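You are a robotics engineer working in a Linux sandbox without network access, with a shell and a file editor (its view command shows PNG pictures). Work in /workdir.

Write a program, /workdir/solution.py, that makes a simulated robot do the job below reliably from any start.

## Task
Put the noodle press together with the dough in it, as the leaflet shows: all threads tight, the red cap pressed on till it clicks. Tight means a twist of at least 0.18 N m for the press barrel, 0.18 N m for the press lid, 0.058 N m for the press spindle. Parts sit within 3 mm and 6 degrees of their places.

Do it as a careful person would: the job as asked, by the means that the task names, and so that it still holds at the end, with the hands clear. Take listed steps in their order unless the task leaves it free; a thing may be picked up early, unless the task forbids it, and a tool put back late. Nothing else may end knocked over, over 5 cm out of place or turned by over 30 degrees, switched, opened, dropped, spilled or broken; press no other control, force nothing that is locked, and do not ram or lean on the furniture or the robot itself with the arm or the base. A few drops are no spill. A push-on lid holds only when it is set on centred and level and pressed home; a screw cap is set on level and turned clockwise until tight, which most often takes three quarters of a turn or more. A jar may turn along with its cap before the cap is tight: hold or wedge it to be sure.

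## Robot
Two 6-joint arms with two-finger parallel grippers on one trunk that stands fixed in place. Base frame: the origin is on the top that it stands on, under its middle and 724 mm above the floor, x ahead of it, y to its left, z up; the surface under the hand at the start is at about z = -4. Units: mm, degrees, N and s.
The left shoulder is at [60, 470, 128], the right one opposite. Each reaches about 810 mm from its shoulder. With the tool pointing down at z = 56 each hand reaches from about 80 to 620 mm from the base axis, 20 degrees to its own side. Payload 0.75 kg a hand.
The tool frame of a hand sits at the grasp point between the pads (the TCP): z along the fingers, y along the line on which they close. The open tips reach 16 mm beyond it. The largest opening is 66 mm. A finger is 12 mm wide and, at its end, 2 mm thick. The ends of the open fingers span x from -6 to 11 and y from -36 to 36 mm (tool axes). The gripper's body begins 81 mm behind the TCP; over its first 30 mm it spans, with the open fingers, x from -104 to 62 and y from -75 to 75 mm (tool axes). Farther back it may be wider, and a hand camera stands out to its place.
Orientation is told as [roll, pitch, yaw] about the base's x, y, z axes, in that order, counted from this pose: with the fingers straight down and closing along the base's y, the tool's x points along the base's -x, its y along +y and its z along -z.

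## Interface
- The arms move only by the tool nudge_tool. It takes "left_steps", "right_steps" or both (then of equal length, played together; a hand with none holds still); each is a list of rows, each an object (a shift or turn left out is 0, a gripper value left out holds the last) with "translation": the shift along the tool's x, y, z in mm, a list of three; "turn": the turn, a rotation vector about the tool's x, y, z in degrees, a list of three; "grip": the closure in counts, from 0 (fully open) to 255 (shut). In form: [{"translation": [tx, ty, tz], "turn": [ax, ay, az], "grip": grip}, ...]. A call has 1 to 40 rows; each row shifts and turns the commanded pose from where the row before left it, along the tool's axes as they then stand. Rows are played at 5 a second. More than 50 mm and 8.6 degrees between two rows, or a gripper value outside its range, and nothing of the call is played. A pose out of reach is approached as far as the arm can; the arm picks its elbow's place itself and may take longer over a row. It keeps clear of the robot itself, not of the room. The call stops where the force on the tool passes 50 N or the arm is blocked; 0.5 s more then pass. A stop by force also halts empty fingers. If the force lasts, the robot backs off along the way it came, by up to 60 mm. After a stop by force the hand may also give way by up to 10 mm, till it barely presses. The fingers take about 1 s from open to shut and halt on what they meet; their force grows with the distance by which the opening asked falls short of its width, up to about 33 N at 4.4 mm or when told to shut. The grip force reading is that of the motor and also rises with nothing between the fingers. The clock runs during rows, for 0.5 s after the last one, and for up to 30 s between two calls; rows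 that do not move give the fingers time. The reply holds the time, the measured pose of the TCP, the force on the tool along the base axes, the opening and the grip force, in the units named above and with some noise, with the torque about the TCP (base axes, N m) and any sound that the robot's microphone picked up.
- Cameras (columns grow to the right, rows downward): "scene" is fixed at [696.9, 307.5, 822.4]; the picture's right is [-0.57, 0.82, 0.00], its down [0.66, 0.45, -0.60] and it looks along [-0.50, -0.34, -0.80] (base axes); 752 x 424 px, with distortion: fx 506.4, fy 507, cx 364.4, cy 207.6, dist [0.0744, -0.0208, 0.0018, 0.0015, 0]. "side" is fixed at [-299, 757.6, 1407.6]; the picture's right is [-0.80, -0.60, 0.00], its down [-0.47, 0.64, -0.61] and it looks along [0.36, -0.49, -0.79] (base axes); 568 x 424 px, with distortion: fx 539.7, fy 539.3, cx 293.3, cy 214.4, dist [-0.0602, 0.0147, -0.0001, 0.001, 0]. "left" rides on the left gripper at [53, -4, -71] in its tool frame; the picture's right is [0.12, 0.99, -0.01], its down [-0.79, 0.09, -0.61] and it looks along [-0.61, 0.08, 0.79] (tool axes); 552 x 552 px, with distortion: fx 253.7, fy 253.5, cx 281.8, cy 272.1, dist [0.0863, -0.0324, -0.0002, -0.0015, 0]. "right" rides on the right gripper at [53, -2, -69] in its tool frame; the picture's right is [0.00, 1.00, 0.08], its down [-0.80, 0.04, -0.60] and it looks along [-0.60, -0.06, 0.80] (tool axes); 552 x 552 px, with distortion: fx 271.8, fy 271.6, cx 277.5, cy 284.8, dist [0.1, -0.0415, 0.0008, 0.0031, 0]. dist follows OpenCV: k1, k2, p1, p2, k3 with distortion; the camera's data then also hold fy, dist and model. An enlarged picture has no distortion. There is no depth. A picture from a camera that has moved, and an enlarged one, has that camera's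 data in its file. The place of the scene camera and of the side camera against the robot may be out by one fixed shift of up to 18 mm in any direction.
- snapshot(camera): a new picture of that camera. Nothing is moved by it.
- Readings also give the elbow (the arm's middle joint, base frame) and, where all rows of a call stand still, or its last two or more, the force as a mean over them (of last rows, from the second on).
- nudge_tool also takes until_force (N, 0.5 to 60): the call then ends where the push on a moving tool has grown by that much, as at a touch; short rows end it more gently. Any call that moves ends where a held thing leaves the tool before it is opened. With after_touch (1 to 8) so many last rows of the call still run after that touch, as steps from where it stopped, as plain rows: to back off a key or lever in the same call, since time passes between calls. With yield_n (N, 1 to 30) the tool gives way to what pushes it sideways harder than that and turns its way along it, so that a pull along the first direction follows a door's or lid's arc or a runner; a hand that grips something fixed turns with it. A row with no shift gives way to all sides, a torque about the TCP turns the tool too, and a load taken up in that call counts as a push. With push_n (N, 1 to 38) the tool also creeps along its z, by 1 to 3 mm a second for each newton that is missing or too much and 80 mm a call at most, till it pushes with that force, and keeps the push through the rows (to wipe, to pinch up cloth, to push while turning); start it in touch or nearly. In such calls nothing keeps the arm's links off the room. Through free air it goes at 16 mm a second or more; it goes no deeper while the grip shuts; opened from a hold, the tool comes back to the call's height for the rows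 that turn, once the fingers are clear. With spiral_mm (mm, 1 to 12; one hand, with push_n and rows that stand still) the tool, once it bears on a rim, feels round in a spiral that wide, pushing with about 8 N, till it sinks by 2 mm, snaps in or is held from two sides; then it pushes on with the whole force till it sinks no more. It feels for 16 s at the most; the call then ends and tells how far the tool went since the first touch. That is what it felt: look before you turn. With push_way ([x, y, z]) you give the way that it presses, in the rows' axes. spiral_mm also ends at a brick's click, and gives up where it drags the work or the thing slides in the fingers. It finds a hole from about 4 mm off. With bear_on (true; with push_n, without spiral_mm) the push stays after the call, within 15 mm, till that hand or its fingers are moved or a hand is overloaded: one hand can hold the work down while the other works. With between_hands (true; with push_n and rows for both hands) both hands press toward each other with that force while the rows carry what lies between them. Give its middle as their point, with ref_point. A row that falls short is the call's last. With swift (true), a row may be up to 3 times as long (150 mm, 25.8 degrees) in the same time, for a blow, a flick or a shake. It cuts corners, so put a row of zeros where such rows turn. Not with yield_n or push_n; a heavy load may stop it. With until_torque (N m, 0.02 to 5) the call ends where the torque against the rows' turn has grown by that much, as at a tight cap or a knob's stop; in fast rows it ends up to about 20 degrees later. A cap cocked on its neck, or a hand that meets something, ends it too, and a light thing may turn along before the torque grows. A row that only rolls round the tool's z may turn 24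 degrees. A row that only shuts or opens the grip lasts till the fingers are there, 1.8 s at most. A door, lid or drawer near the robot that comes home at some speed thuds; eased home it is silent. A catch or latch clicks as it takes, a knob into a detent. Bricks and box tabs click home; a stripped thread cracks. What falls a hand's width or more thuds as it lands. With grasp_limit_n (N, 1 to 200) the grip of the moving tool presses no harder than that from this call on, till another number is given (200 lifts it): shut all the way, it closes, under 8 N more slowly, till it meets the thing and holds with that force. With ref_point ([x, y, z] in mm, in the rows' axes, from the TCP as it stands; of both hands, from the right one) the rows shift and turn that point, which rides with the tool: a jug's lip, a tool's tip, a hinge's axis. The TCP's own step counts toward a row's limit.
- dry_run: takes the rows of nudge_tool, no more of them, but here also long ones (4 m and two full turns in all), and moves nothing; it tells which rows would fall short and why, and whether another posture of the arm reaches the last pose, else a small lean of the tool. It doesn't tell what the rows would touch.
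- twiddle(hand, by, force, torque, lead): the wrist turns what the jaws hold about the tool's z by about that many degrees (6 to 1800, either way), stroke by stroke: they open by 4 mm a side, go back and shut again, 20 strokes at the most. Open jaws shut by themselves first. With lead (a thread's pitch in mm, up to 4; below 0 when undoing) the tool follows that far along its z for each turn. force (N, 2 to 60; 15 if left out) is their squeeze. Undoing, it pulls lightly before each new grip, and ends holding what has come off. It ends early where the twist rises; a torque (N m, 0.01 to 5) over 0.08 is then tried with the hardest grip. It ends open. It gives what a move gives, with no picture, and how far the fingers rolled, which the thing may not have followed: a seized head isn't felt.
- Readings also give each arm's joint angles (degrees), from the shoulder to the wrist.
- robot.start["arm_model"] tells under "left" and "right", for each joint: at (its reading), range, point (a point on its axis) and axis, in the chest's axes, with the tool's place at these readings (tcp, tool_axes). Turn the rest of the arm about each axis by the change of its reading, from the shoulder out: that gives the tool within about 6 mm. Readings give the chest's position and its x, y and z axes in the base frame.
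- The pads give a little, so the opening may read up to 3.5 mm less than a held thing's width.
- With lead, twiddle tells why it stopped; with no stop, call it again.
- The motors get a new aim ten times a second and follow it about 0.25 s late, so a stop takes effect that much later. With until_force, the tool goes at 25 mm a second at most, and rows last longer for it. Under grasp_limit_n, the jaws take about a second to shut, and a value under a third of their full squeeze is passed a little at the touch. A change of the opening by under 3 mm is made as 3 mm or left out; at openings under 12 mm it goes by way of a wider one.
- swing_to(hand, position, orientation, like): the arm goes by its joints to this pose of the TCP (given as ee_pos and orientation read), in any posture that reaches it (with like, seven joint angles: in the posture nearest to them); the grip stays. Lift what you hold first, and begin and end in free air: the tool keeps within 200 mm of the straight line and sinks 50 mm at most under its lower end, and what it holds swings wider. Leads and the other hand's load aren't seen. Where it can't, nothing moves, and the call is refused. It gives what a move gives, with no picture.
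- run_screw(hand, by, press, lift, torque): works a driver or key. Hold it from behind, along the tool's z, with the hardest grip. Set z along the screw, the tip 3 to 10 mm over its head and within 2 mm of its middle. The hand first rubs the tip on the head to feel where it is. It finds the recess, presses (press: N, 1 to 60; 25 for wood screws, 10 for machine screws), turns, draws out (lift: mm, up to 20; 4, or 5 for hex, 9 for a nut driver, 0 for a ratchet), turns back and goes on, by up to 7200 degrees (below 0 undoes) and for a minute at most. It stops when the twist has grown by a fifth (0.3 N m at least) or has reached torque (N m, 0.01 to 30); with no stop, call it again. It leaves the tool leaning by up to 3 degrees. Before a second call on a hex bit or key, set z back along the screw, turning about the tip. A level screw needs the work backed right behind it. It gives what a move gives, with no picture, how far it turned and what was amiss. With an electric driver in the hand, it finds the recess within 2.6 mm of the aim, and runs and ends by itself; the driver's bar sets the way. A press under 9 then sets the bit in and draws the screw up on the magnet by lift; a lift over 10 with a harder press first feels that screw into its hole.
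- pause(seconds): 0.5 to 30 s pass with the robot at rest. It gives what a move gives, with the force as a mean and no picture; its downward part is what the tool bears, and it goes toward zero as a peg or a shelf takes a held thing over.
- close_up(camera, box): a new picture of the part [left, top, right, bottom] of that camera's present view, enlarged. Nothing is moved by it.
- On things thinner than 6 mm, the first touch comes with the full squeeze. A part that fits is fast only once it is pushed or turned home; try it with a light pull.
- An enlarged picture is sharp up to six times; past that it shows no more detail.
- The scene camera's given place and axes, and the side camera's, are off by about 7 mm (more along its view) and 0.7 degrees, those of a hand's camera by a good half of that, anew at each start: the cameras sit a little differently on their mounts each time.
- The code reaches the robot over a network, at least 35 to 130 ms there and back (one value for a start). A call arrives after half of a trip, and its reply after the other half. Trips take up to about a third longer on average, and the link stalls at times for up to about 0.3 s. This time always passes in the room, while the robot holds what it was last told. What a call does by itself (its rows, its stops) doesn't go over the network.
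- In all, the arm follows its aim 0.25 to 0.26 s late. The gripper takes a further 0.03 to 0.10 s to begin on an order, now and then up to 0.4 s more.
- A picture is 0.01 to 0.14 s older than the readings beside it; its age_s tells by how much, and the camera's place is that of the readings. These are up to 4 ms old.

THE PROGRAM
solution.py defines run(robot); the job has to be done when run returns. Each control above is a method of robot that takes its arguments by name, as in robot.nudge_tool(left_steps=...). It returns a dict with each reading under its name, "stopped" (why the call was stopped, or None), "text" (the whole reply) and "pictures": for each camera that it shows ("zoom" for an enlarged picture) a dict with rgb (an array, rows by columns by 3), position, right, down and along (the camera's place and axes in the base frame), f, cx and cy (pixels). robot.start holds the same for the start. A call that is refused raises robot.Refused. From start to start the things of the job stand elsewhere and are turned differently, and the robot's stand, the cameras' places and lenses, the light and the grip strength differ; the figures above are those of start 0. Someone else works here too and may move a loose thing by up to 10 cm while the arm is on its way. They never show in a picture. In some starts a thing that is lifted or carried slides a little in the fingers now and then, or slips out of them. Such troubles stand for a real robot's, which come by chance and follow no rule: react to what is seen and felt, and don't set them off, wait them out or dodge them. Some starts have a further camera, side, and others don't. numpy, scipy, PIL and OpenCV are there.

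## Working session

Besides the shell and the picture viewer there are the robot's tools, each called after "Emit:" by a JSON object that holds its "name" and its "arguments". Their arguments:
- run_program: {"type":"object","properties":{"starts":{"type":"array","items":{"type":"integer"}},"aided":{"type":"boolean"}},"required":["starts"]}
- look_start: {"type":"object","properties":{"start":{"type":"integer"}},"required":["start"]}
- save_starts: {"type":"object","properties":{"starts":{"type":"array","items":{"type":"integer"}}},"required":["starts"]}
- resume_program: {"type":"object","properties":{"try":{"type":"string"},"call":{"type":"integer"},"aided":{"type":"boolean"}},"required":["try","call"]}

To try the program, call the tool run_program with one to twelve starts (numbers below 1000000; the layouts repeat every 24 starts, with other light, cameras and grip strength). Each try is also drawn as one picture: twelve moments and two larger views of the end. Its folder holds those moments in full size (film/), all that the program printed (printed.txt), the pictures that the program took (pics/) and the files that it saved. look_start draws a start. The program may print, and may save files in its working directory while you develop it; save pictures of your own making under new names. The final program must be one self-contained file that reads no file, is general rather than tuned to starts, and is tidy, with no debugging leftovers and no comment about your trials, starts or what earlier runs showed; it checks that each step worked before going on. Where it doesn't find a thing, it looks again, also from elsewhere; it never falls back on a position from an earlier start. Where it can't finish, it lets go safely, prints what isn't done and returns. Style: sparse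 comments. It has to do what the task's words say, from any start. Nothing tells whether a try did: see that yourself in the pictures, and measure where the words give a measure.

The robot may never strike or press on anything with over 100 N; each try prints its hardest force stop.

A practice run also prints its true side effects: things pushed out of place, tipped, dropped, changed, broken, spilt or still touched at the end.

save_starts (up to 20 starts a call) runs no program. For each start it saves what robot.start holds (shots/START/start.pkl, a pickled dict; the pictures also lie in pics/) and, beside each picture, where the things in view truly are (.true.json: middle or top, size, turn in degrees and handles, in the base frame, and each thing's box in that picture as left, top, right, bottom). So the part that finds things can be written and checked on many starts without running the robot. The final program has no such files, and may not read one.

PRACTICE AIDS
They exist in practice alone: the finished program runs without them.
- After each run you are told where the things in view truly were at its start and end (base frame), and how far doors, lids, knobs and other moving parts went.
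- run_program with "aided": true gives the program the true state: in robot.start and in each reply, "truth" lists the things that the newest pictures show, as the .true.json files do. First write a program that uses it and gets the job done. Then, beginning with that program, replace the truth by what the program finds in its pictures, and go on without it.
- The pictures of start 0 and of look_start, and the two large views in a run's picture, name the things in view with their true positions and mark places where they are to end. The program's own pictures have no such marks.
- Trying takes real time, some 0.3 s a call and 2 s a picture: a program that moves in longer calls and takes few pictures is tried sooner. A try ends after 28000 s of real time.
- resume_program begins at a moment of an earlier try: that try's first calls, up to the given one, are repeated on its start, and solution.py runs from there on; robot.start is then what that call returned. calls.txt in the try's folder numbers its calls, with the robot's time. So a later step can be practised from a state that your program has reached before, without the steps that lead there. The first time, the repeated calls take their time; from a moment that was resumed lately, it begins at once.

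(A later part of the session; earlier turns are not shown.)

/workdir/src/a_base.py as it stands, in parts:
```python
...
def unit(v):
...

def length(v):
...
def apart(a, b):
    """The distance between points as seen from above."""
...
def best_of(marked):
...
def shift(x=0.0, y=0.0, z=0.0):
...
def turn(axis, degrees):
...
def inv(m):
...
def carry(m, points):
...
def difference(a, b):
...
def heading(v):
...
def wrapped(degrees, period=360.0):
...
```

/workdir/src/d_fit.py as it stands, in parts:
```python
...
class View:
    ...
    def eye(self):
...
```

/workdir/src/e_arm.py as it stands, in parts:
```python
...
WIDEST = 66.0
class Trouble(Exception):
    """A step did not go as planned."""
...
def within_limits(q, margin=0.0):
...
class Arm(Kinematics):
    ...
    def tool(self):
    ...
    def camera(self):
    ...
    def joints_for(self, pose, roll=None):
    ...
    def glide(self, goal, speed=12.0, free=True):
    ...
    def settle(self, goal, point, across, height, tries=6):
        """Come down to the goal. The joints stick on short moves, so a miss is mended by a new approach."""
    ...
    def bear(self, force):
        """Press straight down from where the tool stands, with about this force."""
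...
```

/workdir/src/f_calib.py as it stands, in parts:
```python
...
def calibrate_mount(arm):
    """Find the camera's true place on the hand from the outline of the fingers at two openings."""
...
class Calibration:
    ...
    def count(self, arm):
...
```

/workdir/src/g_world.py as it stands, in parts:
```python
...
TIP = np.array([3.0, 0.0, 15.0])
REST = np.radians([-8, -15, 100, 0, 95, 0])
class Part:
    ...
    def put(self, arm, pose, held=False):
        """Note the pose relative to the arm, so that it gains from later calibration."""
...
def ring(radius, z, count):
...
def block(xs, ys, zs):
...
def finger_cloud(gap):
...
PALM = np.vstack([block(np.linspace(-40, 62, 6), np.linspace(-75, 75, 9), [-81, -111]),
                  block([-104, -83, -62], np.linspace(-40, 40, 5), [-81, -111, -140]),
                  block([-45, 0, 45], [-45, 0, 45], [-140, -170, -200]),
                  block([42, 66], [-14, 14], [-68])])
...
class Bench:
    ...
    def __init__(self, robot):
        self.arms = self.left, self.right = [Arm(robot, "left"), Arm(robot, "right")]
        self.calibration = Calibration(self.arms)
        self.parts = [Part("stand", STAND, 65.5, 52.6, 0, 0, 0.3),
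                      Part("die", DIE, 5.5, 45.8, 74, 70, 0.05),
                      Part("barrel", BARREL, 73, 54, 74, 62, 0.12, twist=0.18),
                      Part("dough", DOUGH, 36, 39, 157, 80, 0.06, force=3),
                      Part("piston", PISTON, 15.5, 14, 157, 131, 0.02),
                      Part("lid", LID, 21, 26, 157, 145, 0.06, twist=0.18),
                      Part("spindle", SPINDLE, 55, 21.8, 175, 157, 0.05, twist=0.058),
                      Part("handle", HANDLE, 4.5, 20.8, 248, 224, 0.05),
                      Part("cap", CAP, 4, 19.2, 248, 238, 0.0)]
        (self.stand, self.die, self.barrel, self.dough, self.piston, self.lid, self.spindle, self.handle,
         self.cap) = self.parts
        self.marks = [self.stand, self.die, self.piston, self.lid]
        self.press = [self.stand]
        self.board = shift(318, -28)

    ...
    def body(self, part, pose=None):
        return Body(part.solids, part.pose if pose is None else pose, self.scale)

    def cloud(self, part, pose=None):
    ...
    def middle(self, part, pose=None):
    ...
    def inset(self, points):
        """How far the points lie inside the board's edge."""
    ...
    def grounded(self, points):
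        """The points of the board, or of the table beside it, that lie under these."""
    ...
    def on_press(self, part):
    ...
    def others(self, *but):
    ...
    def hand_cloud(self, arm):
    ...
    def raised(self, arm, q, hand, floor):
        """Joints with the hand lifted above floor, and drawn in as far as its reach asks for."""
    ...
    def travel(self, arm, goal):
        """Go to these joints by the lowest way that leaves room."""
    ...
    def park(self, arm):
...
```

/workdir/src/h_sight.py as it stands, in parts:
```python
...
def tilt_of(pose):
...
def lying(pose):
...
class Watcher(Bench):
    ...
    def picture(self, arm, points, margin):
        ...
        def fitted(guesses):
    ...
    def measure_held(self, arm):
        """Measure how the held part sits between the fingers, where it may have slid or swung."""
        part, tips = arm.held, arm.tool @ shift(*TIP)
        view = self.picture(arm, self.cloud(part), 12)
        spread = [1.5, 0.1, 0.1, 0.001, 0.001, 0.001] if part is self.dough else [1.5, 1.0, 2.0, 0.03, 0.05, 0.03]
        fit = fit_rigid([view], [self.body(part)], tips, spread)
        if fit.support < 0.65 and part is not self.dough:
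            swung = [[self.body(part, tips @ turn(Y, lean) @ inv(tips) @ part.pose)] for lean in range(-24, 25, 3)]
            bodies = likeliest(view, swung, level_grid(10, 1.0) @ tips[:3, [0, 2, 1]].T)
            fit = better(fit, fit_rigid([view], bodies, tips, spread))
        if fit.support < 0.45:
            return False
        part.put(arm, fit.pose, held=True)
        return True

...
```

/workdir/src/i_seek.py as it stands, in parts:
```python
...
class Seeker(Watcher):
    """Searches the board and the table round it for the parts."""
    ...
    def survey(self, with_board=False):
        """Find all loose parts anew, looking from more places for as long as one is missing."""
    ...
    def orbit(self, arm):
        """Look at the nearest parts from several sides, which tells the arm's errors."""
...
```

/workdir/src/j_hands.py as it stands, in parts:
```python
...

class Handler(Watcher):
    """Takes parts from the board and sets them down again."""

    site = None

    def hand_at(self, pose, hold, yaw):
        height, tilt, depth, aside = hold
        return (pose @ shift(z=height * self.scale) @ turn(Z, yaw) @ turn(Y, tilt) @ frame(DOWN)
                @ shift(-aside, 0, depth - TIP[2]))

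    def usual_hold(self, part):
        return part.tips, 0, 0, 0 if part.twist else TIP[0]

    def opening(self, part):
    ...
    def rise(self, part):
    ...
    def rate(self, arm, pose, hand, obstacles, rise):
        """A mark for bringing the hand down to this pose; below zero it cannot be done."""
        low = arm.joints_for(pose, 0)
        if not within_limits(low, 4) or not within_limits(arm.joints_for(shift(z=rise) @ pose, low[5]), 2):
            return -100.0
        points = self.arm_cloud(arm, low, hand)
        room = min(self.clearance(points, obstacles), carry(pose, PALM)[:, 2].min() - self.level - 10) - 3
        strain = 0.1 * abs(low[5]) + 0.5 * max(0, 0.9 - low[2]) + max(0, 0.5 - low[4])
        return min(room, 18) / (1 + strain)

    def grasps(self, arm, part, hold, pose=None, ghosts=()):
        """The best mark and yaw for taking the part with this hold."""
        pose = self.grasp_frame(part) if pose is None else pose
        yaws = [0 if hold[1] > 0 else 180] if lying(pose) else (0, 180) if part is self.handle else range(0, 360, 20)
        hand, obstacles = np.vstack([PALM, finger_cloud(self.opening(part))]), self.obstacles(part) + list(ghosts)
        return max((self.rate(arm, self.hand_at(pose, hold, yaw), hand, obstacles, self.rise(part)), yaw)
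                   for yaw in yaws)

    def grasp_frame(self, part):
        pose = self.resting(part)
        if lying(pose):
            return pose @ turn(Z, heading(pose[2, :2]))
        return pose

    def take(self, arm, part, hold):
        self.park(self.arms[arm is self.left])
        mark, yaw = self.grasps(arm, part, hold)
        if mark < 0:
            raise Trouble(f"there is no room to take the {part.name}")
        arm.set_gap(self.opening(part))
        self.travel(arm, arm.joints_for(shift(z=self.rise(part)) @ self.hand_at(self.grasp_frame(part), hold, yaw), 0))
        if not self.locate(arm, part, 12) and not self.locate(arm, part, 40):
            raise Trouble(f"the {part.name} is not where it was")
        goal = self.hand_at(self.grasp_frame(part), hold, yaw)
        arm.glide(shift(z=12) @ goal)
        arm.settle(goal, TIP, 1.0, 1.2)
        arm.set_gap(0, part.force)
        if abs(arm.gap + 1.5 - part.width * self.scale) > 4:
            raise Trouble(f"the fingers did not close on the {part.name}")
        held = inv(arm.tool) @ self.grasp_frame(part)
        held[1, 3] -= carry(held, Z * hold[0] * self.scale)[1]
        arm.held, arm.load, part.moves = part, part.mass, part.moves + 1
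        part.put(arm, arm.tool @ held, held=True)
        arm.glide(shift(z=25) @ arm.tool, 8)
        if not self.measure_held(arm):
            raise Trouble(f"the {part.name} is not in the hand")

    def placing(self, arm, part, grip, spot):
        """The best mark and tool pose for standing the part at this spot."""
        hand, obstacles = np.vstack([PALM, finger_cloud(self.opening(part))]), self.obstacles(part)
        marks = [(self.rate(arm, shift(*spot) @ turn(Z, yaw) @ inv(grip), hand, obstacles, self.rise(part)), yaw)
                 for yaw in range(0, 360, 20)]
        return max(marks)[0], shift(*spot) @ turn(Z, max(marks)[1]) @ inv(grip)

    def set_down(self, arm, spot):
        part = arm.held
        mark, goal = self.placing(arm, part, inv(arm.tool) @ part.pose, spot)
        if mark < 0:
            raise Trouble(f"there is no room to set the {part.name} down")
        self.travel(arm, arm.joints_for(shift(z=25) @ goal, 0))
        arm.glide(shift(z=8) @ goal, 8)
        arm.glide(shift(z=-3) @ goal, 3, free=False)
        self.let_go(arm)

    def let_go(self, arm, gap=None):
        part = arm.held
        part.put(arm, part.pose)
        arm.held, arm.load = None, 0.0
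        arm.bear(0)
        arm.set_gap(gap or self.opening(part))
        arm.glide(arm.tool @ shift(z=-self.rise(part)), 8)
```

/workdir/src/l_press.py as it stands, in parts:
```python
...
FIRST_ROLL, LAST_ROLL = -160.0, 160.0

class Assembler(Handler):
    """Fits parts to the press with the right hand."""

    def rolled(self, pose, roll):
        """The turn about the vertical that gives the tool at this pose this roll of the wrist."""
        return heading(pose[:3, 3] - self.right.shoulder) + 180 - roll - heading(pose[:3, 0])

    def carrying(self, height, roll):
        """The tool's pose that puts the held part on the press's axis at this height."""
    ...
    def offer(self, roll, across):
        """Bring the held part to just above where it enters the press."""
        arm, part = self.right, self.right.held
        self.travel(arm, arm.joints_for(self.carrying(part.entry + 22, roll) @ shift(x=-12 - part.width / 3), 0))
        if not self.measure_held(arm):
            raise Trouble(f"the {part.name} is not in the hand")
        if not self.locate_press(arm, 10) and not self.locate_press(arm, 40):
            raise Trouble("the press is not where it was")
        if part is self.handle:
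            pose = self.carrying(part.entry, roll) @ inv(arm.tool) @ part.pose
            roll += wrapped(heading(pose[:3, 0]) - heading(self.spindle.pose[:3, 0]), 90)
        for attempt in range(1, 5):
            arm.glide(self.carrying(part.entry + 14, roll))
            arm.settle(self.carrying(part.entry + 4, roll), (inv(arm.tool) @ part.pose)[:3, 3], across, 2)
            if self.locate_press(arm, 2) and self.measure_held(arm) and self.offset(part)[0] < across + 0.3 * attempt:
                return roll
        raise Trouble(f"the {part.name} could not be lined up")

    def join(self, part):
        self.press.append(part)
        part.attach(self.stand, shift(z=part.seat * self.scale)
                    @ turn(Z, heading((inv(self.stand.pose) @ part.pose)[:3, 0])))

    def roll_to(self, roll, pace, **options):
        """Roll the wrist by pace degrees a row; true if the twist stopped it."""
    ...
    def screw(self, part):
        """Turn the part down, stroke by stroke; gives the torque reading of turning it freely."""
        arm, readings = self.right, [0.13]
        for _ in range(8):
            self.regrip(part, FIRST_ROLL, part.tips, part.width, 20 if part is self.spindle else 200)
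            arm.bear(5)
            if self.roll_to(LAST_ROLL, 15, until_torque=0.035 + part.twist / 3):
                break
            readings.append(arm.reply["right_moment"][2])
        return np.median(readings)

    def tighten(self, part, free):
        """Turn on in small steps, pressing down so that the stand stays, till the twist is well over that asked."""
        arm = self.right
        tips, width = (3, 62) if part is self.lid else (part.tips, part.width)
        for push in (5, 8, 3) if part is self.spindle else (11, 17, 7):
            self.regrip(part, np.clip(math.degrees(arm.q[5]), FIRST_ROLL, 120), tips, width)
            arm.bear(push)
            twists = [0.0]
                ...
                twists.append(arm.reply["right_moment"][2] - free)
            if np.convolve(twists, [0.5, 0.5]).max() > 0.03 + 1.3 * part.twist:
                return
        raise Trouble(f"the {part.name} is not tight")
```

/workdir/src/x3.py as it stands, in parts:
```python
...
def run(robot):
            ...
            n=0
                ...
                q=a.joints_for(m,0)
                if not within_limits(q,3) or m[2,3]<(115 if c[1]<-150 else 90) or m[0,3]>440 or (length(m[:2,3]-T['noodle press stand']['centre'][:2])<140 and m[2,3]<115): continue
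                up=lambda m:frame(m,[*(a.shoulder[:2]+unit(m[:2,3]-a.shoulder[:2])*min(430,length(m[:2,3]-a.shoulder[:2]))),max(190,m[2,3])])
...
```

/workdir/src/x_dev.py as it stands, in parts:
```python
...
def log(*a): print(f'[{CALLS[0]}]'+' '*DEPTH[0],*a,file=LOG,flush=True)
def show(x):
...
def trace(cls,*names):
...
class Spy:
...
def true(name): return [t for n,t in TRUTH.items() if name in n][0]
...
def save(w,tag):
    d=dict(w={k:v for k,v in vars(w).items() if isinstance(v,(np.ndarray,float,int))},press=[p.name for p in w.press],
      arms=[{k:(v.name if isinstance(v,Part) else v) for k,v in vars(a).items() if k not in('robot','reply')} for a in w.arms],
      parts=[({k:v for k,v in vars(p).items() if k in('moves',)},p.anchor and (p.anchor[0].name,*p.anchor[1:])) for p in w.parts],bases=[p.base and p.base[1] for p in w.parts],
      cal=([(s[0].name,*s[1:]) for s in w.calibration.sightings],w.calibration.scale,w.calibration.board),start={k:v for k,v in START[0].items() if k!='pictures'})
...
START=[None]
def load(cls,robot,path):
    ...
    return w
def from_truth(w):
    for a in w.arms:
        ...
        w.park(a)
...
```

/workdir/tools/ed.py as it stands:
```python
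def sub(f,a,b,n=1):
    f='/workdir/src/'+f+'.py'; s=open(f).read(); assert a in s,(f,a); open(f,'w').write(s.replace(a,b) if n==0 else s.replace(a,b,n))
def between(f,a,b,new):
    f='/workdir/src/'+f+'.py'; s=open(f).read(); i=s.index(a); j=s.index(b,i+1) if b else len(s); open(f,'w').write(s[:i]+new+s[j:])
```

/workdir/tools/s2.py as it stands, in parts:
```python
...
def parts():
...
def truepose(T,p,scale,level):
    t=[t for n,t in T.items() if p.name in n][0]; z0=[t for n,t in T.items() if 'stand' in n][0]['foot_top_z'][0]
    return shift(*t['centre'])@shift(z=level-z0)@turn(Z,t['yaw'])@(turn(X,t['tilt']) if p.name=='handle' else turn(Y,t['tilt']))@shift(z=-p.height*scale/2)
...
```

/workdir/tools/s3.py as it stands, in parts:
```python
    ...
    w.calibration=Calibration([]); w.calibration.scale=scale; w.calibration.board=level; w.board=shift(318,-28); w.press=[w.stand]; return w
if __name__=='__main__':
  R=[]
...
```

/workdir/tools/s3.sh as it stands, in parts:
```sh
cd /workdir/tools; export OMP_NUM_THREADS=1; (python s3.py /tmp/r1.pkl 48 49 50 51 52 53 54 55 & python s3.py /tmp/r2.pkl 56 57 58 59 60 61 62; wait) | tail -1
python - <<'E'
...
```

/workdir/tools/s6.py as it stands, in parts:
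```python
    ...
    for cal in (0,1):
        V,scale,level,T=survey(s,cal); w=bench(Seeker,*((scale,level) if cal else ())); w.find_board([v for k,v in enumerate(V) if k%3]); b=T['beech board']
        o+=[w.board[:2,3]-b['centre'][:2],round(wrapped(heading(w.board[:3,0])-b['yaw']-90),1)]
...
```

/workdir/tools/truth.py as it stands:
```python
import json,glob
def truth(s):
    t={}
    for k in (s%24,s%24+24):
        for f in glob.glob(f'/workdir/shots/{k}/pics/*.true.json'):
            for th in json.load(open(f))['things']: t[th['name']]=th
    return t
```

```bash
cd /workdir && cat > src/k_plan.py <<'E'


# ---------------------------------------------------------------- making room

class Planner(Handler):
    """Chooses a site where the right hand reaches the press's top, and brings the parts within that hand's reach."""

    site = None

    def spots(self, inset, near, far):
        spots = carry(self.board, block(np.arange(-170, 171, 10), np.arange(-410, 411, 10), [self.level]))
        reach = apart(spots, self.right.shoulder)
        return spots[(self.inset(spots) > inset) & (reach > near) & (reach < far)]

    def berth(self, part):
        """How far from the press's axis the part has to be for the hand to get at it."""
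        return {self.cap: 150, self.spindle: 125, self.handle: 125}.get(part, 112)

    def leeway(self, part, sites):
        nearest = apart(sites[..., None, :], self.cloud(part)).min(-1)
        return np.minimum(apart(sites, self.middle(part)) - self.berth(part), nearest - 72 * self.scale - 16)

    def choose_site(self):
        sites = self.spots(76 * self.scale, 330, 460)
        marks = -0.2 * sites[:, 1] - 0.3 * np.maximum(apart(sites, self.right.shoulder) - 430, 0)
        for part in self.others(*self.press):
            leeway = self.leeway(part, sites)
            marks += np.minimum(leeway, 20) / 2 - (leeway < 6) * (500 if part in (self.spindle, self.handle) else 100)
        self.site = sites[np.argmax(marks)]

    def free_spots(self, part):
        """Marks and places for standing the part where the right hand can take it, the best first."""
        radius = part.radius * self.scale
        spots = self.spots(radius + 10, 280, 580 - part.tips / 3)
        reach = apart(spots, self.right.shoulder)
        room = np.full(len(spots), 55.0)
        if part is not self.stand:
            room = np.minimum(room, 15 + apart(spots, self.site) - max(self.berth(part), radius + 90))
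        for points in [self.cloud(other) for other in self.others(part)] + self.fixtures:
            room = np.minimum(room, apart(spots[:, None], points).min(1) - radius)
        marks = room / 5 - 0.06 * np.maximum(reach - 480, 0) - 0.008 * apart(spots, self.middle(part))
        return [(marks[k], spots[k]) for k in np.argsort(-marks) if room[k] > 22]

    def holds(self, part):
        if not lying(part.pose):
            return [self.usual_hold(part)] + [(part.tips + 1, tilt, 0, TIP[0]) for tilt in (-35, -20, 20, 35)]
        return [(height, way * tilt, 10, TIP[0]) for height in (50, 60) for tilt in (50, 60, 70, 80) for way in (-1, 1)]

    def placings(self, arm, part, grip, spots):
        reach = 570 - part.tips / 3 + 150 * math.sin(math.radians(tilt_of(grip)))
        near = [entry for entry in spots if apart(entry[1], arm.shoulder) < reach]
        return [(*self.placing(arm, part, grip, spot), worth, spot) for worth, spot in near[:2] + near[4:20:7]]

    def move(self, part, spots):
        plans = []
        for arm, hold in itertools.product(self.arms, self.holds(part)):
            ease = self.grasps(arm, part, hold)[0]
            if ease > 0:
                grip = inv(self.hand_at(np.eye(4), hold, 0))
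                plans += [(min(ease, mark) + worth - 0.2 * abs(abs(hold[1]) - 60 * lying(part.pose)), arm, hold, spot)
                          for mark, _, worth, spot in self.placings(arm, part, grip, spots) if mark > 0]
        if not plans:
            raise Trouble(f"there is no way to move the {part.name}")
        _, arm, hold, spot = best_of(plans)
        self.take(arm, part, hold)
        self.set_down(arm, spot)

    def bring(self, part):
        """Move the part till it stands upright where the right hand can take it."""
        for _ in range(3):
            if tilt_of(part.pose) < 30 and self.leeway(part, self.site) > 0:
                if self.grasps(self.right, part, self.usual_hold(part))[0] > 1:
                    return
            self.move(part, self.free_spots(part))
        raise Trouble(f"the {part.name} could not be brought within reach")

    def place_stand(self):
        for _ in range(6):
            self.choose_site()
            if apart(self.middle(self.stand), self.right.shoulder) < 466:
                self.site = self.middle(self.stand)
            crowding = [part for part in self.others(*self.press) if self.leeway(part, self.site) < 0]
            if crowding:
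                self.move(crowding[0], self.free_spots(crowding[0]))
            elif apart(self.middle(self.stand), self.site) > 1:
                self.move(self.stand, [(20, self.site)] + self.free_spots(self.stand))
            else:
                return
        raise Trouble("there is no room to build the press")
E
cat > src/m_job.py <<'E'


# ---------------------------------------------------------------- the job

class Job(Assembler):
    def prepare(self):
        for arm in self.arms:
            if arm.mount is arm.given_mount:
                self.attempts += 1
                arm.follow([np.radians([-35 * arm.side, 0, 90, 0, 90, 50 * (self.attempts // 3 % 3)])], 40)
                calibrate_mount(arm)
        for _ in range(3):
            self.survey(with_board=True)
            rough = [arm for arm in self.arms if self.calibration.count(arm) < 4]
            if not rough:
                break
            for arm in rough:
                self.orbit(arm)
        self.need(*self.parts)
        self.fixtures = [carry(self.spindle.pose, ring(40, 0, 12)), carry(self.handle.pose, ring(50, 0, 12))]

    def need(self, *parts):
        for part in parts:
            if part.lost:
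                raise Trouble(f"the {part.name} was not found")

    def fit(self, part):
        self.need(self.stand)
        if len(self.press) == 1 and not self.on_press(part):
            self.place_stand()
        if part.lost or self.on_press(part):
            self.look_on_press(part)
        self.need(part)
        if not self.on_press(part) or not (part.twist or self.seated(part)):
            if not self.on_press(part):
                self.bring(part)
            self.take(self.right, part, self.usual_hold(part))
            self.insert(part)
        if part.twist:
            self.tighten(part, self.screw(part))
        if not self.seated(part):
            raise Trouble(f"the {part.name} is not in its place")
        self.join(part)

    def come_clear(self):
        """Set down what is held and lift both hands away."""
        for arm in sorted(self.arms, key=lambda a: a.tool[2, 3]):
            part = arm.held
            if part and not self.measure_held(arm):
                arm.held, arm.load, part.anchor, part.lost, part.fallen = None, 0.0, None, True, True
            arm.bear(0)
            if not arm.held:
                arm.set_gap(min(WIDEST, arm.gap + 12))
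            hand = self.hand_cloud(arm)
            arm.follow([self.raised(arm, arm.q, hand, min(carry(arm.tool, hand)[:, 2].min() + 45, 290))], 8)
            if arm.held:
                found = self.placings(arm, part, inv(arm.tool) @ part.pose, self.free_spots(part))
                self.set_down(arm, best_of(found)[3] if found else self.grounded(self.middle(part)))
            self.park(arm)

    def persist(self, step, *parts):
        for attempt in range(7):
            try:
                if attempt:
                    self.come_clear()
                    self.survey()
                return step(*parts)
            except Trouble as trouble:
                print("Setback:", trouble)
        raise Trouble("too many setbacks")


def run(robot):
    job = Job(robot)
    try:
        job.persist(job.prepare)
        for part in job.parts[1:]:
            job.persist(job.fit, part)
        print("The noodle press is assembled.")
    except Trouble:
        print("Not done:", ", ".join(part.name for part in job.parts if part not in job.press), "not fitted.")
    try:
        job.come_clear()
    except Trouble as trouble:
        print("The hands may not be clear:", trouble)
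E
python - <<'E'
import sys; sys.path.insert(0,'/workdir/tools')
from ed import *
sub('m_job','class Job(Assembler):\n','class Job(Assembler):\n    attempts = 0\n\n')
sub('j_hands','''    site = None

''','')
sub('j_hands','''        yaws = [0 if hold[1] > 0 else 180] if lying(pose) else (0, 180) if part is self.handle else range(0, 360, 20)
''','''        yaws = (0, 180) if part is self.handle or 30 < tilt_of(pose) < 170 else range(0, 360, 20)
''')
sub('j_hands','''hold, pose=None, ghosts=()):''','hold):')
sub('j_hands',''' if pose is None else pose
        yaws''','\n        yaws')
sub('j_hands',' + list(ghosts)','')
between('j_hands','    def take(','    def let_go','''    def take(self, arm, part, hold):
        self.park(self.arms[arm is self.left])
        arm.set_gap(self.opening(part))
        for _ in range(3):
            mark, yaw = self.grasps(arm, part, hold)
            if mark < 0:
                raise Trouble(f"there is no room to take the {part.name}")
            planned = self.hand_at(self.grasp_frame(part), hold, yaw)
            self.travel(arm, arm.joints_for(shift(z=self.rise(part)) @ planned, 0))
            if not self.locate(arm, part, 12) and not (self.locate(arm, part, 45) and self.locate(arm, part)):
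                raise Trouble(f"the {part.name} is not where it was")
            goal = self.hand_at(self.grasp_frame(part), hold, yaw)
            if apart(goal[:3, 3], planned[:3, 3]) < 10 and length(difference(goal, planned)[3:]) < 0.15:
                break
        else:
            raise Trouble(f"the {part.name} does not keep still")
        arm.glide(shift(z=12) @ goal)
        arm.settle(goal, TIP, 1.0, 1.2)
        arm.set_gap(0, part.force)
        if abs(arm.gap + 1.5 - part.width * self.scale) > 4:
            raise Trouble(f"the fingers did not close on the {part.name}")
        held = inv(arm.tool) @ self.grasp_frame(part)
        held[1, 3] -= carry(held, Z * hold[0] * self.scale)[1]
        arm.held, arm.load, part.moves, part.fallen = part, part.mass, part.moves + 1, False
        part.put(arm, arm.tool @ held, held=True)
        arm.glide(shift(z=40 if part is self.spindle else 25) @ arm.tool, 8)
        self.check_held(arm)

    def check_held(self, arm):
        if not self.measure_held(arm):
            raise Trouble(f"the {arm.held.name} is not in the hand")

    def placing(self, arm, part, grip, spot):
        """The best mark and pose for standing the part at this spot."""
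        hand, obstacles = np.vstack([PALM, finger_cloud(self.opening(part))]), self.obstacles(part)
        poses = [shift(*spot) @ turn(Z, yaw) for yaw in range(0, 360, 20)]
        return best_of((self.rate(arm, pose @ inv(grip), hand, obstacles, self.rise(part)), pose) for pose in poses)

    def set_down(self, arm, spot):
        part = arm.held
        mark, pose = self.placing(arm, part, inv(arm.tool) @ part.pose, spot)
        if mark < 0:
            raise Trouble(f"there is no room to set the {part.name} down")
        self.travel(arm, arm.joints_for(shift(z=25) @ pose @ inv(part.pose) @ arm.tool, 0))
        self.check_held(arm)
        goal = pose @ inv(part.pose) @ arm.tool
        arm.glide(shift(z=8) @ goal, 8)
        arm.glide(shift(z=-3) @ goal, 3, free=False)
        if part.pose[2, 3] > pose[2, 3] + 6:
            raise Trouble(f"something is in the way of the {part.name}")
        self.let_go(arm)
        if not self.locate(arm, part, 10):
            part.fallen = True
            raise Trouble(f"the {part.name} did not stay where it was put")

''')
sub('j_hands','''        if lying(pose):
            return pose @ turn(Z, heading(pose[2, :2]))
        return pose
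''','''        if part is self.handle:
            return pose
        return pose @ turn(Z, heading(pose[2 if 30 < tilt_of(pose) < 170 else 0, :2]))
''')
sub('h_sight','''        view = self.picture(arm, self.cloud(part), 12)
''','''        if arm.gap < 2:
            return False
        view = self.picture(arm, self.cloud(part), 12)
''')
sub('g_world','''        self.press = [self.stand]
''','''        self.press, self.fixtures = [self.stand], []
''')
sub('l_press','''        if not self.measure_held(arm):
            raise Trouble(f"the {part.name} is not in the hand")
        if not self.locate_press(arm, 10) and not self.locate_press(arm, 40):
            raise Trouble("the press is not where it was")
''','''        self.check_held(arm)
        self.check_press()
''')
sub('l_press','''    def join(self''','''    def check_press(self):
        if not self.locate_press(self.right, 10) and not self.locate_press(self.right, 45):
            self.stand.lost = True
            raise Trouble("the press is not where it was")

    def insert(self, part):
        arm, roll = self.right, FIRST_ROLL if part.twist else 0
        if part is self.cap:
            roll = wrapped(self.rolled(self.handle.pose, 90), 180)
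        roll = self.offer(roll, {self.dough: 0.9, self.handle: 0.5, self.cap: 0.5}.get(part, 0.7))
        height = {self.dough: part.entry - part.tips + 4, self.die: part.seat - 1, self.handle: part.seat - 2,
                  self.spindle: part.entry - 8, self.cap: part.entry - 4}.get(part, part.seat + 3)
        arm.glide(self.carrying(height, roll), 3, free=False)
        if part.twist:
            return self.first_stroke()
        if part is self.cap:
            self.press_home()
        self.let_go(arm, arm.gap + 7 if part is self.piston else None)

    def press_home(self):
        for force in range(6, 47, 4):
            self.right.bear(force)
            if "snap" in self.right.reply["text"] or "click" in self.right.reply["text"]:
                self.clicked = True
                return self.right.bear(force + 4)

    def look_on_press(self, part):
        """Come over the press and see whether the part is on it."""
        arm, seat = self.right, self.stand.pose @ shift(z=part.seat * self.scale)
        pose = self.hand_at(self.stand.pose, (max(part.seat + part.height, part.entry) + 30, 0, 0, 0), 0)
        self.park(self.left)
        self.travel(arm, arm.joints_for(pose @ turn(Z, -self.rolled(pose, 0)), 0))
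        self.check_press()
        if part.lost:
            part.put(arm, seat)
        part.lost = not self.locate(arm, part, 15)

    def seated(self, part):
        """Whether the part is seen in its place; the camera judges less well along its line of sight."""
        self.check_press()
        if not self.locate(self.right, part, 8):
            part.lost = part.fallen = True
            raise Trouble(f"the {part.name} is not on the press")
        miss = self.middle(part) - self.middle(part, self.stand.pose @ shift(z=part.seat * self.scale))
        ray = unit(self.middle(part) - self.right.camera[:3, 3])
        log('SEAT', part.name, miss, 'across %.2f along %.2f tilt %.1f' % (length(np.cross(miss, ray)), miss @ ray, tilt_of(part.pose)))
        slack = 4 if part is self.dough else 2
        return length(np.cross(miss, ray)) < slack and abs(miss @ ray) < 7 and tilt_of(part.pose) < 5

    def join(self''')
sub('l_press','''        self.let_go(arm, arm.gap + 7 if part is self.piston else None)
''','''        self.let_go(arm, arm.gap + 7 if part is self.piston else None)
        if part is self.dough:
            part.put(arm, self.stand.pose @ shift(z=part.seat * self.scale))
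''')
sub('l_press','''> 0.03 + 1.3 * part.twist:
                return
''','''> 0.03 + 1.3 * part.twist:
                arm.held = part
                return self.let_go(arm, min(WIDEST, width * self.scale + 16))
''')
sub('l_press','20 if part is self.spindle else 200','14 if part is self.spindle else 200')
sub('l_press','''        for _ in range(8):
            self.regrip''','''        for stroke in range(8):
            self.regrip''')
sub('l_press','self.roll_to(LAST_ROLL, 15,','self.roll_to(LAST_ROLL, 15 if stroke < 2 else 8,')
sub('j_hands','''        arm.glide(arm.tool @ shift(z=-self.rise(part)), 8)''','''        beyond = TIP[2] - carry(inv(arm.tool), self.cloud(part))[:, 2].min()
        arm.glide(arm.tool @ shift(z=-25 - min(beyond, 40)), 8)''')
sub('x_dev',"if k in('moves',)","if k in('moves','lost','fallen')")
sub('x_dev',"isinstance(v,(np.ndarray,float,int))}","isinstance(v,(np.ndarray,float,int)) or k=='fixtures'}")
between('x_dev','def from_truth','','''trace(Job,'take','set_down','let_go','locate','locate_press','offer','regrip','screw','tighten','seated','survey','orbit','fit','move','come_clear','insert','press_home','look_on_press','place_stand')
def rep(w,k):
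    a=w.right; log(k,'q5 %.1f lag %.2f z %.1f'%(np.degrees(a.q[5]),np.degrees(a.aim[5]-a.q[5]),a.tool[2,3]),a.reply['right_contact_force'],a.reply['right_moment'][2],a.reply['t'],round(time.time()-T0))
def tr(w,*ps):
    w.right.robot.snapshot(camera='scene'); s=true('stand')
    for p in ps: t=true(p.name); log('TT',p.name,'off',np.subtract(t['centre'],s['centre'])[:2],'tilt',t['tilt'],'dz %.1f'%(t['foot_top_z'][0]-s['foot_top_z'][0]-p.seat*true('board')['size'][0]/820),'stand',s['centre'],s['yaw'])
def after(cls,n,h):
    f=getattr(cls,n)
    def g(self,*a,**k): r=f(self,*a,**k); h(self,*a); return r
    setattr(cls,n,g)
after(Job,'twist',lambda w,*a:rep(w,'twist'))
after(Job,'join',lambda w,p:(tr(w,p),save(w,p.name)))
after(Job,'prepare',lambda w:(log('scale %.3f %.3f level %.1f'%(w.scale,true('board')['size'][0]/820,w.level),true('stand')['foot_top_z'],show(w.board)),save(w,'ready')))
after(Job,'choose_site',lambda w:log('site',w.site))
_find=Seeker.find
def find(w,p,shots):
    global fit_rigid
    keep,fit_rigid=fit_rigid,_fr; F=[]; f0=w.finds; w.finds=lambda *a:[F.append(x) or x for x in f0(*a)]
    try: _find(w,p,shots)
    finally: fit_rigid=keep; del w.finds
    t=true(p.name); e=lambda x:apart(w.middle(p,x[1]),t['centre'])
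    log('find',p.name,'LOST' if p.lost else (w.middle(p)-t['centre']).round(),'' if p.lost else 'tilt %.0f/%s'%(tilt_of(p.pose),t['tilt']),'marks %.2f %.2f'%tuple(max([x[0] for x in F if (e(x)<40)==k] or [0]) for k in(1,0)),round(time.time()-T0))
Seeker.find=find
_run=run
def run(robot):
    START[0]=robot.start
    try: _run(Spy(robot))
    except Exception: log(traceback.format_exc()); print(traceback.format_exc()[-400:])
    print('calls',CALLS[0],'real',round(time.time()-T0))
''')
open('/workdir/src/xx.py','w').write('')
E
cat > tools/p1.py <<'E'
"""planner on a fake robot"""
from s3 import *
from truth import truth
class Fake:
    def __init__(s,k): s.start=pickle.load(open(f'/workdir/shots/{k}/start.pkl','rb'))
def follow(a,path,speed=0,free=True):
    for q in path:
        if not within_limits(q,-1): OUT.append(f'LIMIT{np.degrees(q).round()}'); break
    a.q=a.aim=np.array(path[-1])
Arm.follow=follow; Arm.bear=lambda a,f:None
def set_gap(a,g,f=0): a.gap=g or CUR[0].width*CUR[1].scale-1.5
Arm.set_gap=set_gap
CUR=[0,0]; OUT=[]
class P(Job):
    def locate(s,a,p,r=0): CUR[:]=p,s; return True
    def measure_held(s,a): return True
    def locate_press(s,*a): return True
    def take(s,a,p,h): OUT.append(f'{a.name[0].upper()}:{p.name[:4]}'+(f'/{h[1]}' if h[1] else '')+(f'!{s.grasps(a,p,h)[0]:.0f}' if s.grasps(a,p,h)[0]<8 else '')); super().take(a,p,h)
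    def set_down(s,a,spot,*k): OUT[-1]+='>(%.0f,%.0f)'%tuple(spot[:2] if np.ndim(spot)==1 else spot[:2,3]); super().set_down(a,spot,*k)
    def first_stroke(s): s.let_go(s.right)
    def screw(s,p): pass
    def tighten(s,*a): pass
    def press_home(s): s.clicked=True
    def seated(s,p): return True
def setup(k,jolt=None):
    w=P(Fake(k)); T=truth(k); c=w.calibration; c.scale=T['beech board']['size'][0]/820; c.board=T['noodle press stand']['foot_top_z'][0]; c.count=lambda a:9
    b=T['beech board']; w.board=shift(*b['centre'][:2])@turn(Z,b['yaw']+90)
    for p in w.parts: p.put(w.left,truepose(T,p,c.scale,c.board)); p.lost=False
    for a in w.arms: a.q=REST*[a.side,1,1,1,1,1]
    w.fixtures = [carry(w.spindle.pose, ring(40, 0, 12)), carry(w.handle.pose, ring(50, 0, 12))]
    return w
if __name__=='__main__':
  for k in map(int,sys.argv[1:]):
    w=setup(k); OUT.clear(); t=time.time()
    try:
        for p in w.parts[1:]: w.fit(p)
        w.come_clear()
    except Trouble as e: OUT.append('!!! '+str(e))
    print(k,*[o for o in OUT if len(o)>6],round(time.time()-t),flush=True)
E
cd tools; export OMP_NUM_THREADS=1; (python p1.py $(seq 0 11) >/tmp/a & python p1.py $(seq 12 23) >/tmp/b; wait; cat /tmp/a /tmp/b)
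```

```text
Traceback (most recent call last):
  File "/workdir/tools/p1.py", line 36, in <module>
    for p in w.parts[1:]: w.fit(p)
                          ~~~~~^^^
  File "/workdir/src/m_job.py", line 32, in fit
    self.place_stand()
    ^^^^^^^^^^^^^^^^
AttributeError: 'P' object has no attribute 'place_stand'
Traceback (most recent call last):
  File "/workdir/tools/p1.py", line 36, in <module>
    for p in w.parts[1:]: w.fit(p)
                          ~~~~~^^^
  File "/workdir/src/m_job.py", line 32, in fit
    self.place_stand()
    ^^^^^^^^^^^^^^^^
AttributeError: 'P' object has no attribute 'place_stand'
```

```bash
cd /workdir/tools; sed -i 's/class Assembler(Handler)/class Assembler(Planner)/' ../src/l_press.py; echo 'cd /workdir/tools; export OMP_NUM_THREADS=1; (python $1 $(seq 0 11) >/tmp/a 2>&1 & python $1 $(seq 12 23) >/tmp/b 2>&1; wait; cat /tmp/a /tmp/b)' > p.sh; bash p.sh p1.py
```

```text
0 R:die>(414,-378) R:stan>(283,-76) L:barr/-60>(444,-85) L:doug>(223,70) L:pist>(243,71) L:lid>(233,70) 6
1 R:doug>(283,-148) R:stan>(417,-186) L:die>(218,27) L:barr/-60>(217,37) L:pist>(218,27) 5
2 R:stan>(267,-97) L:barr/-70!2>(237,53) LIMIT[-46.  61.  42. -55. 125. 122.] LIMIT[-44.  67.  28. -59. 130. 115.] L:doug/-20>(407,-27) L:pist>(227,53) L:cap>(217,83) R:cap!4 4
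3 R:stan>(238,-102) L:die>(196,47) !!! there is no way to move the barrel 2
4 R:cap>(319,-362) R:stan>(253,-88) L:die>(211,64) L:barr/-60>(406,-46) L:doug>(201,65) L:pist>(211,64) 5
5 R:die>(378,-349) R:stan/-20>(277,-85) L:barr/-60>(242,46) L:doug>(232,57) L:pist>(263,65) R:cap/-20>(388,-339) 5
6 R:stan>(378,-157) L:barr/-60>(231,-24) L:doug>(272,-42) L:pist>(221,-25) R:lid!5 L:cap>(211,-15) 4
7 R:cap>(353,-363) R:stan>(248,-84) L:die>(246,66) L:barr/-60>(418,-51) L:doug>(367,8) L:pist>(206,65) 5
8 R:stan>(373,-137) L:die>(175,3) L:barr/-70>(185,14) L:doug>(175,3) L:pist>(175,3) 4
9 R:stan>(327,-125) L:die>(209,-13) L:barr/-60>(219,-12) L:doug>(209,-13) L:pist>(209,-13) 4
10 R:cap>(394,-130) L:stan/-20>(207,-76) !!! there is no way to move the barrel 2
11 L:stan>(229,-47) L:die>(377,6) L:barr/-60>(438,-72) L:doug>(367,7) L:pist>(377,6) L:cap/-20>(423,-30) 4
12 R:cap>(354,-386) R:stan>(242,-50) L:die>(197,89) !!! there is no way to move the barrel 3
13 R:stan/-20>(279,-106) L:die>(294,45) L:barr/-70>(428,-61) L:doug>(294,45) L:pist>(294,45) 5
14 R:lid>(213,-56) R:stan/-20>(352,-119) !!! there is no way to move the barrel 2
15 R:lid>(199,-38) R:stan>(368,-131) !!! there is no way to move the barrel 2
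16 R:die>(416,-147) R:cap>(374,-362) R:stan/-20>(261,-101) !!! there is no way to move the barrel 3
17 R:stan/-20>(390,-157) L:die>(268,-19) L:barr/-60>(288,-19) L:doug>(278,-29) L:lid>(207,-0) 4
18 R:cap>(367,-338) R:stan>(266,-88) L:die>(209,46) L:barr/-60>(206,66) L:doug>(198,55) L:pist>(216,67) 5
19 R:doug>(221,-72) R:stan>(386,-173) L:die>(309,-27) L:barr/-70!3>(319,-27) L:pist>(228,-21) 4
20 R:stan>(195,-101) L:barr/-70>(366,-109) L:doug>(320,-12) L:pist>(320,-12) L:cap>(142,85) 4
21 R:cap>(320,-364) R:stan>(225,-71) L:die>(203,83) L:barr/-70>(389,-50) L:doug>(355,4) L:pist>(355,4) 4
22 R:stan/-20>(273,-123) L:die>(347,17) L:barr/-60>(415,-46) L:doug>(358,8) 3
23 R:stan>(422,-193) L:die>(245,-30) !!! there is no way to move the barrel 2
```

```bash
cd /workdir/tools; python - <<'E'
from ed import *
between('k_plan','    def free_spots','    def holds','''    def free_spots(self, part):
        """Marks and places for standing the part, first those where the right hand can take it."""
        radius = part.radius * self.scale
        spots = self.spots(radius + 10, 280, 900)
        reach = apart(spots, self.right.shoulder)
        room = np.full(len(spots), 55.0)
        if part is not self.stand:
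            room = np.minimum(room, 15 + apart(spots, self.site) - max(self.berth(part), radius + 90))
        for points in [self.cloud(other) for other in self.others(part)] + self.fixtures:
            room = np.minimum(room, apart(spots[:, None], points).min(1) - radius)
        marks = (room + np.minimum(self.inset(spots) - radius, 40)) / 5 - 0.008 * apart(spots, self.middle(part))
        marks -= np.where(reach < 580 - part.tips / 3, 0.06 * np.maximum(reach - 480, 0), 22 if lying(part.pose) else 40)
        found = []
        for k in np.argsort(-marks):
            if room[k] > 22:
                found.append((marks[k], spots[k]))
                room[apart(spots, spots[k]) < 28] = 0
        return found

''')
between('k_plan','    def placings','    def move','''    def best_spot(self, arm, part, grip, spots):
        best = -math.inf, None
        for worth, spot in spots:
            if worth + EASIEST > best[0] and apart(spot, arm.shoulder) < 600 + 3 * tilt_of(grip):
                ease = self.placing(arm, part, grip, spot)[0]
                if ease > 1:
                    best = best_of([best, (worth + ease, spot)])
        return best

''')
between('k_plan','                grip = inv(self.hand_at','        self.take(arm','''                mark, spot = self.best_spot(arm, part, inv(self.hand_at(np.eye(4), hold, 0)), spots)
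                plans.append((mark + ease - 0.3 * abs(abs(hold[1]) - 60 * lying(part.pose)), arm, hold, spot))
        _, arm, hold, spot = best_of(plans + [(-1000, None, None, None)])
        if spot is None:
            raise Trouble(f"there is no way to move the {part.name}")
''')
sub('j_hands','''        if not within_limits(low, 4) or not within_limits(arm.joints_for(shift(z=rise) @ pose, low[5]), 2):
''','''        above = (arm.joints_for(p, low[5]) for p in (shift(z=rise) @ pose, pose @ shift(z=-rise)))
        if not within_limits(low, 4) or not all(within_limits(q, 2) for q in above):
''')
sub('j_hands','min(room, 18)','min(room, EASIEST)')
sub('j_hands','class Handler','EASIEST = 18.0\n\n\nclass Handler')
E
bash p.sh p1.py
```

```text
0 R:die>(423,-357) R:stan>(283,-76) L:barr/-60>(446,-115) L:doug>(253,62) L:pist>(253,62) L:lid>(263,62) 9
1 R:doug>(283,-148) R:stan>(417,-186) L:die>(236,49) L:barr/-60>(383,-29) L:pist>(236,49) 12
2 R:stan>(267,-97) L:barr/-70!2>(457,-157) L:doug/-20>(417,-57) L:pist>(287,53) L:cap>(247,73) R:cap/-20>(447,-167) 12
3 R:stan>(238,-102) L:die>(216,47) !!! there is no way to move the barrel 2
4 R:cap>(340,-343) R:stan>(253,-88) L:die>(241,63) L:barr/-60>(406,-46) L:doug>(231,63) L:pist>(241,63) 13
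5 R:die>(378,-339) R:stan/-20>(277,-85) L:barr/-60>(409,-40) L:doug>(262,55) L:pist>(263,65) R:cap/-20>(455,-151) 12
6 R:stan>(378,-157) L:barr/-60>(262,-43) L:doug>(272,-42) L:pist>(252,-33) R:lid!5 L:cap>(241,-24) 7
7 R:cap>(443,-341) R:stan>(248,-84) L:die>(246,66) L:barr/-60!7>(408,-42) L:doug>(367,8) L:pist>(226,65) 14
8 R:stan>(373,-137) L:die>(205,15) L:barr/-70>(275,-2) L:doug>(255,-3) L:pist>(205,15) 7
9 R:stan>(327,-125) L:die>(238,-1) L:barr/-60>(247,10) L:doug>(238,-1) L:pist>(238,-1) 12
Traceback (most recent call last):
  File "/workdir/tools/p1.py", line 36, in <module>
    for p in w.parts[1:]: w.fit(p)
                          ~~~~~^^^
  File "/workdir/src/m_job.py", line 38, in fit
    self.bring(part)
    ~~~~~~~~~~^^^^^^
  File "/workdir/src/k_plan.py", line 83, in bring
    self.move(part, self.free_spots(part))
    ~~~~~~~~~^^^^^^^^^^^^^^^^^^^^^^^^^^^^^
  File "/workdir/src/k_plan.py", line 69, in move
    mark, spot = self.best_spot(arm, part, inv(self.hand_at(np.eye(4), hold, 0)), spots)
                 ~~~~~~~~~~~~~~^^^^^^^^^^^^^^^^^^^^^^^^^^^^^^^^^^^^^^^^^^^^^^^^^^^^^^^^^
  File "/workdir/src/k_plan.py", line 59, in best_spot
    ease = self.placing(arm, part, grip, spot)[0]
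           ~~~~~~~~~~~~^^^^^^^^^^^^^^^^^^^^^^^
  File "/workdir/src/j_hands.py", line 86, in placing
    return best_of((self.rate(arm, pose @ inv(grip), hand, obstacles, self.rise(part)), pose) for pose in poses)
  File "/workdir/src/a_base.py", line 28, in best_of
    return max(marked, key=lambda entry: entry[0])
  File "/workdir/src/j_hands.py", line 86, in <genexpr>
    return best_of((self.rate(arm, pose @ inv(grip), hand, obstacles, self.rise(part)), pose) for pose in poses)
                    ~~~~~~~~~^^^^^^^^^^^^^^^^^^^^^^^^^^^^^^^^^^^^^^^^^^^^^^^^^^^^^^^^^
  File "/workdir/src/j_hands.py", line 27, in rate
    low = arm.joints_for(pose, 0)
  File "/workdir/src/e_arm.py", line 124, in joints_for
    return self.true_inverse(pose, self.q[5] if roll is None else roll, self.load)
           ~~~~~~~~~~~~~~~~~^^^^^^^^^^^^^^^^^^^^^^^^^^^^^^^^^^^^^^^^^^^^^^^^^^^^^^
  File "/workdir/src/e_arm.py", line 67, in true_inverse
    q = self.inverse(shift(*-self.errors[14:17]) @ pose, roll)
  File "/workdir/src/e_arm.py", line 40, in inverse
    bend = math.acos(min(1.0, (far ** 2 - upper ** 2 - fore ** 2) / (2 * upper * fore)))
ValueError: math domain error
12 R:cap>(354,-386) R:stan>(242,-50) L:die>(370,15) !!! there is no way to move the barrel 2
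13 R:stan/-20>(279,-106) L:die>(294,45) L:barr/-70>(428,-61) L:doug>(294,45) L:pist>(294,45) 10
14 R:lid>(234,-46) R:stan/-20>(352,-119) !!! there is no way to move the barrel 6
15 R:lid>(219,-48) R:stan>(368,-131) !!! there is no way to move the barrel 1
16 R:die>(416,-147) R:cap>(374,-352) L:stan>(295,-27) R:stan>(261,-101) !!! there is no way to move the barrel 3
17 R:stan/-20>(390,-157) L:die>(268,-19) L:barr/-60>(288,-19) L:doug>(278,-29) L:lid>(288,-19) 5
18 R:cap>(385,-325) R:stan>(266,-88) L:die>(229,48) L:barr/-60>(383,-144) L:doug>(227,58) L:pist>(227,58) 14
19 R:doug>(273,-109) R:stan>(396,-173) L:die>(248,-10) L:barr/-70!3>(258,-10) L:pist>(269,-39) 9
Traceback (most recent call last):
  File "/workdir/tools/p1.py", line 36, in <module>
    for p in w.parts[1:]: w.fit(p)
                          ~~~~~^^^
  File "/workdir/src/m_job.py", line 38, in fit
    self.bring(part)
    ~~~~~~~~~~^^^^^^
  File "/workdir/src/k_plan.py", line 83, in bring
    self.move(part, self.free_spots(part))
    ~~~~~~~~~^^^^^^^^^^^^^^^^^^^^^^^^^^^^^
  File "/workdir/src/k_plan.py", line 69, in move
    mark, spot = self.best_spot(arm, part, inv(self.hand_at(np.eye(4), hold, 0)), spots)
                 ~~~~~~~~~~~~~~^^^^^^^^^^^^^^^^^^^^^^^^^^^^^^^^^^^^^^^^^^^^^^^^^^^^^^^^^
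  File "/workdir/src/k_plan.py", line 59, in best_spot
    ease = self.placing(arm, part, grip, spot)[0]
           ~~~~~~~~~~~~^^^^^^^^^^^^^^^^^^^^^^^
  File "/workdir/src/j_hands.py", line 86, in placing
    return best_of((self.rate(arm, pose @ inv(grip), hand, obstacles, self.rise(part)), pose) for pose in poses)
  File "/workdir/src/a_base.py", line 28, in best_of
    return max(marked, key=lambda entry: entry[0])
  File "/workdir/src/j_hands.py", line 86, in <genexpr>
    return best_of((self.rate(arm, pose @ inv(grip), hand, obstacles, self.rise(part)), pose) for pose in poses)
                    ~~~~~~~~~^^^^^^^^^^^^^^^^^^^^^^^^^^^^^^^^^^^^^^^^^^^^^^^^^^^^^^^^^
  File "/workdir/src/j_hands.py", line 27, in rate
    low = arm.joints_for(pose, 0)
  File "/workdir/src/e_arm.py", line 124, in joints_for
    return self.true_inverse(pose, self.q[5] if roll is None else roll, self.load)
           ~~~~~~~~~~~~~~~~~^^^^^^^^^^^^^^^^^^^^^^^^^^^^^^^^^^^^^^^^^^^^^^^^^^^^^^
  File "/workdir/src/e_arm.py", line 67, in true_inverse
    q = self.inverse(shift(*-self.errors[14:17]) @ pose, roll)
  File "/workdir/src/e_arm.py", line 40, in inverse
    bend = math.acos(min(1.0, (far ** 2 - upper ** 2 - fore ** 2) / (2 * upper * fore)))
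ValueError: math domain error
```

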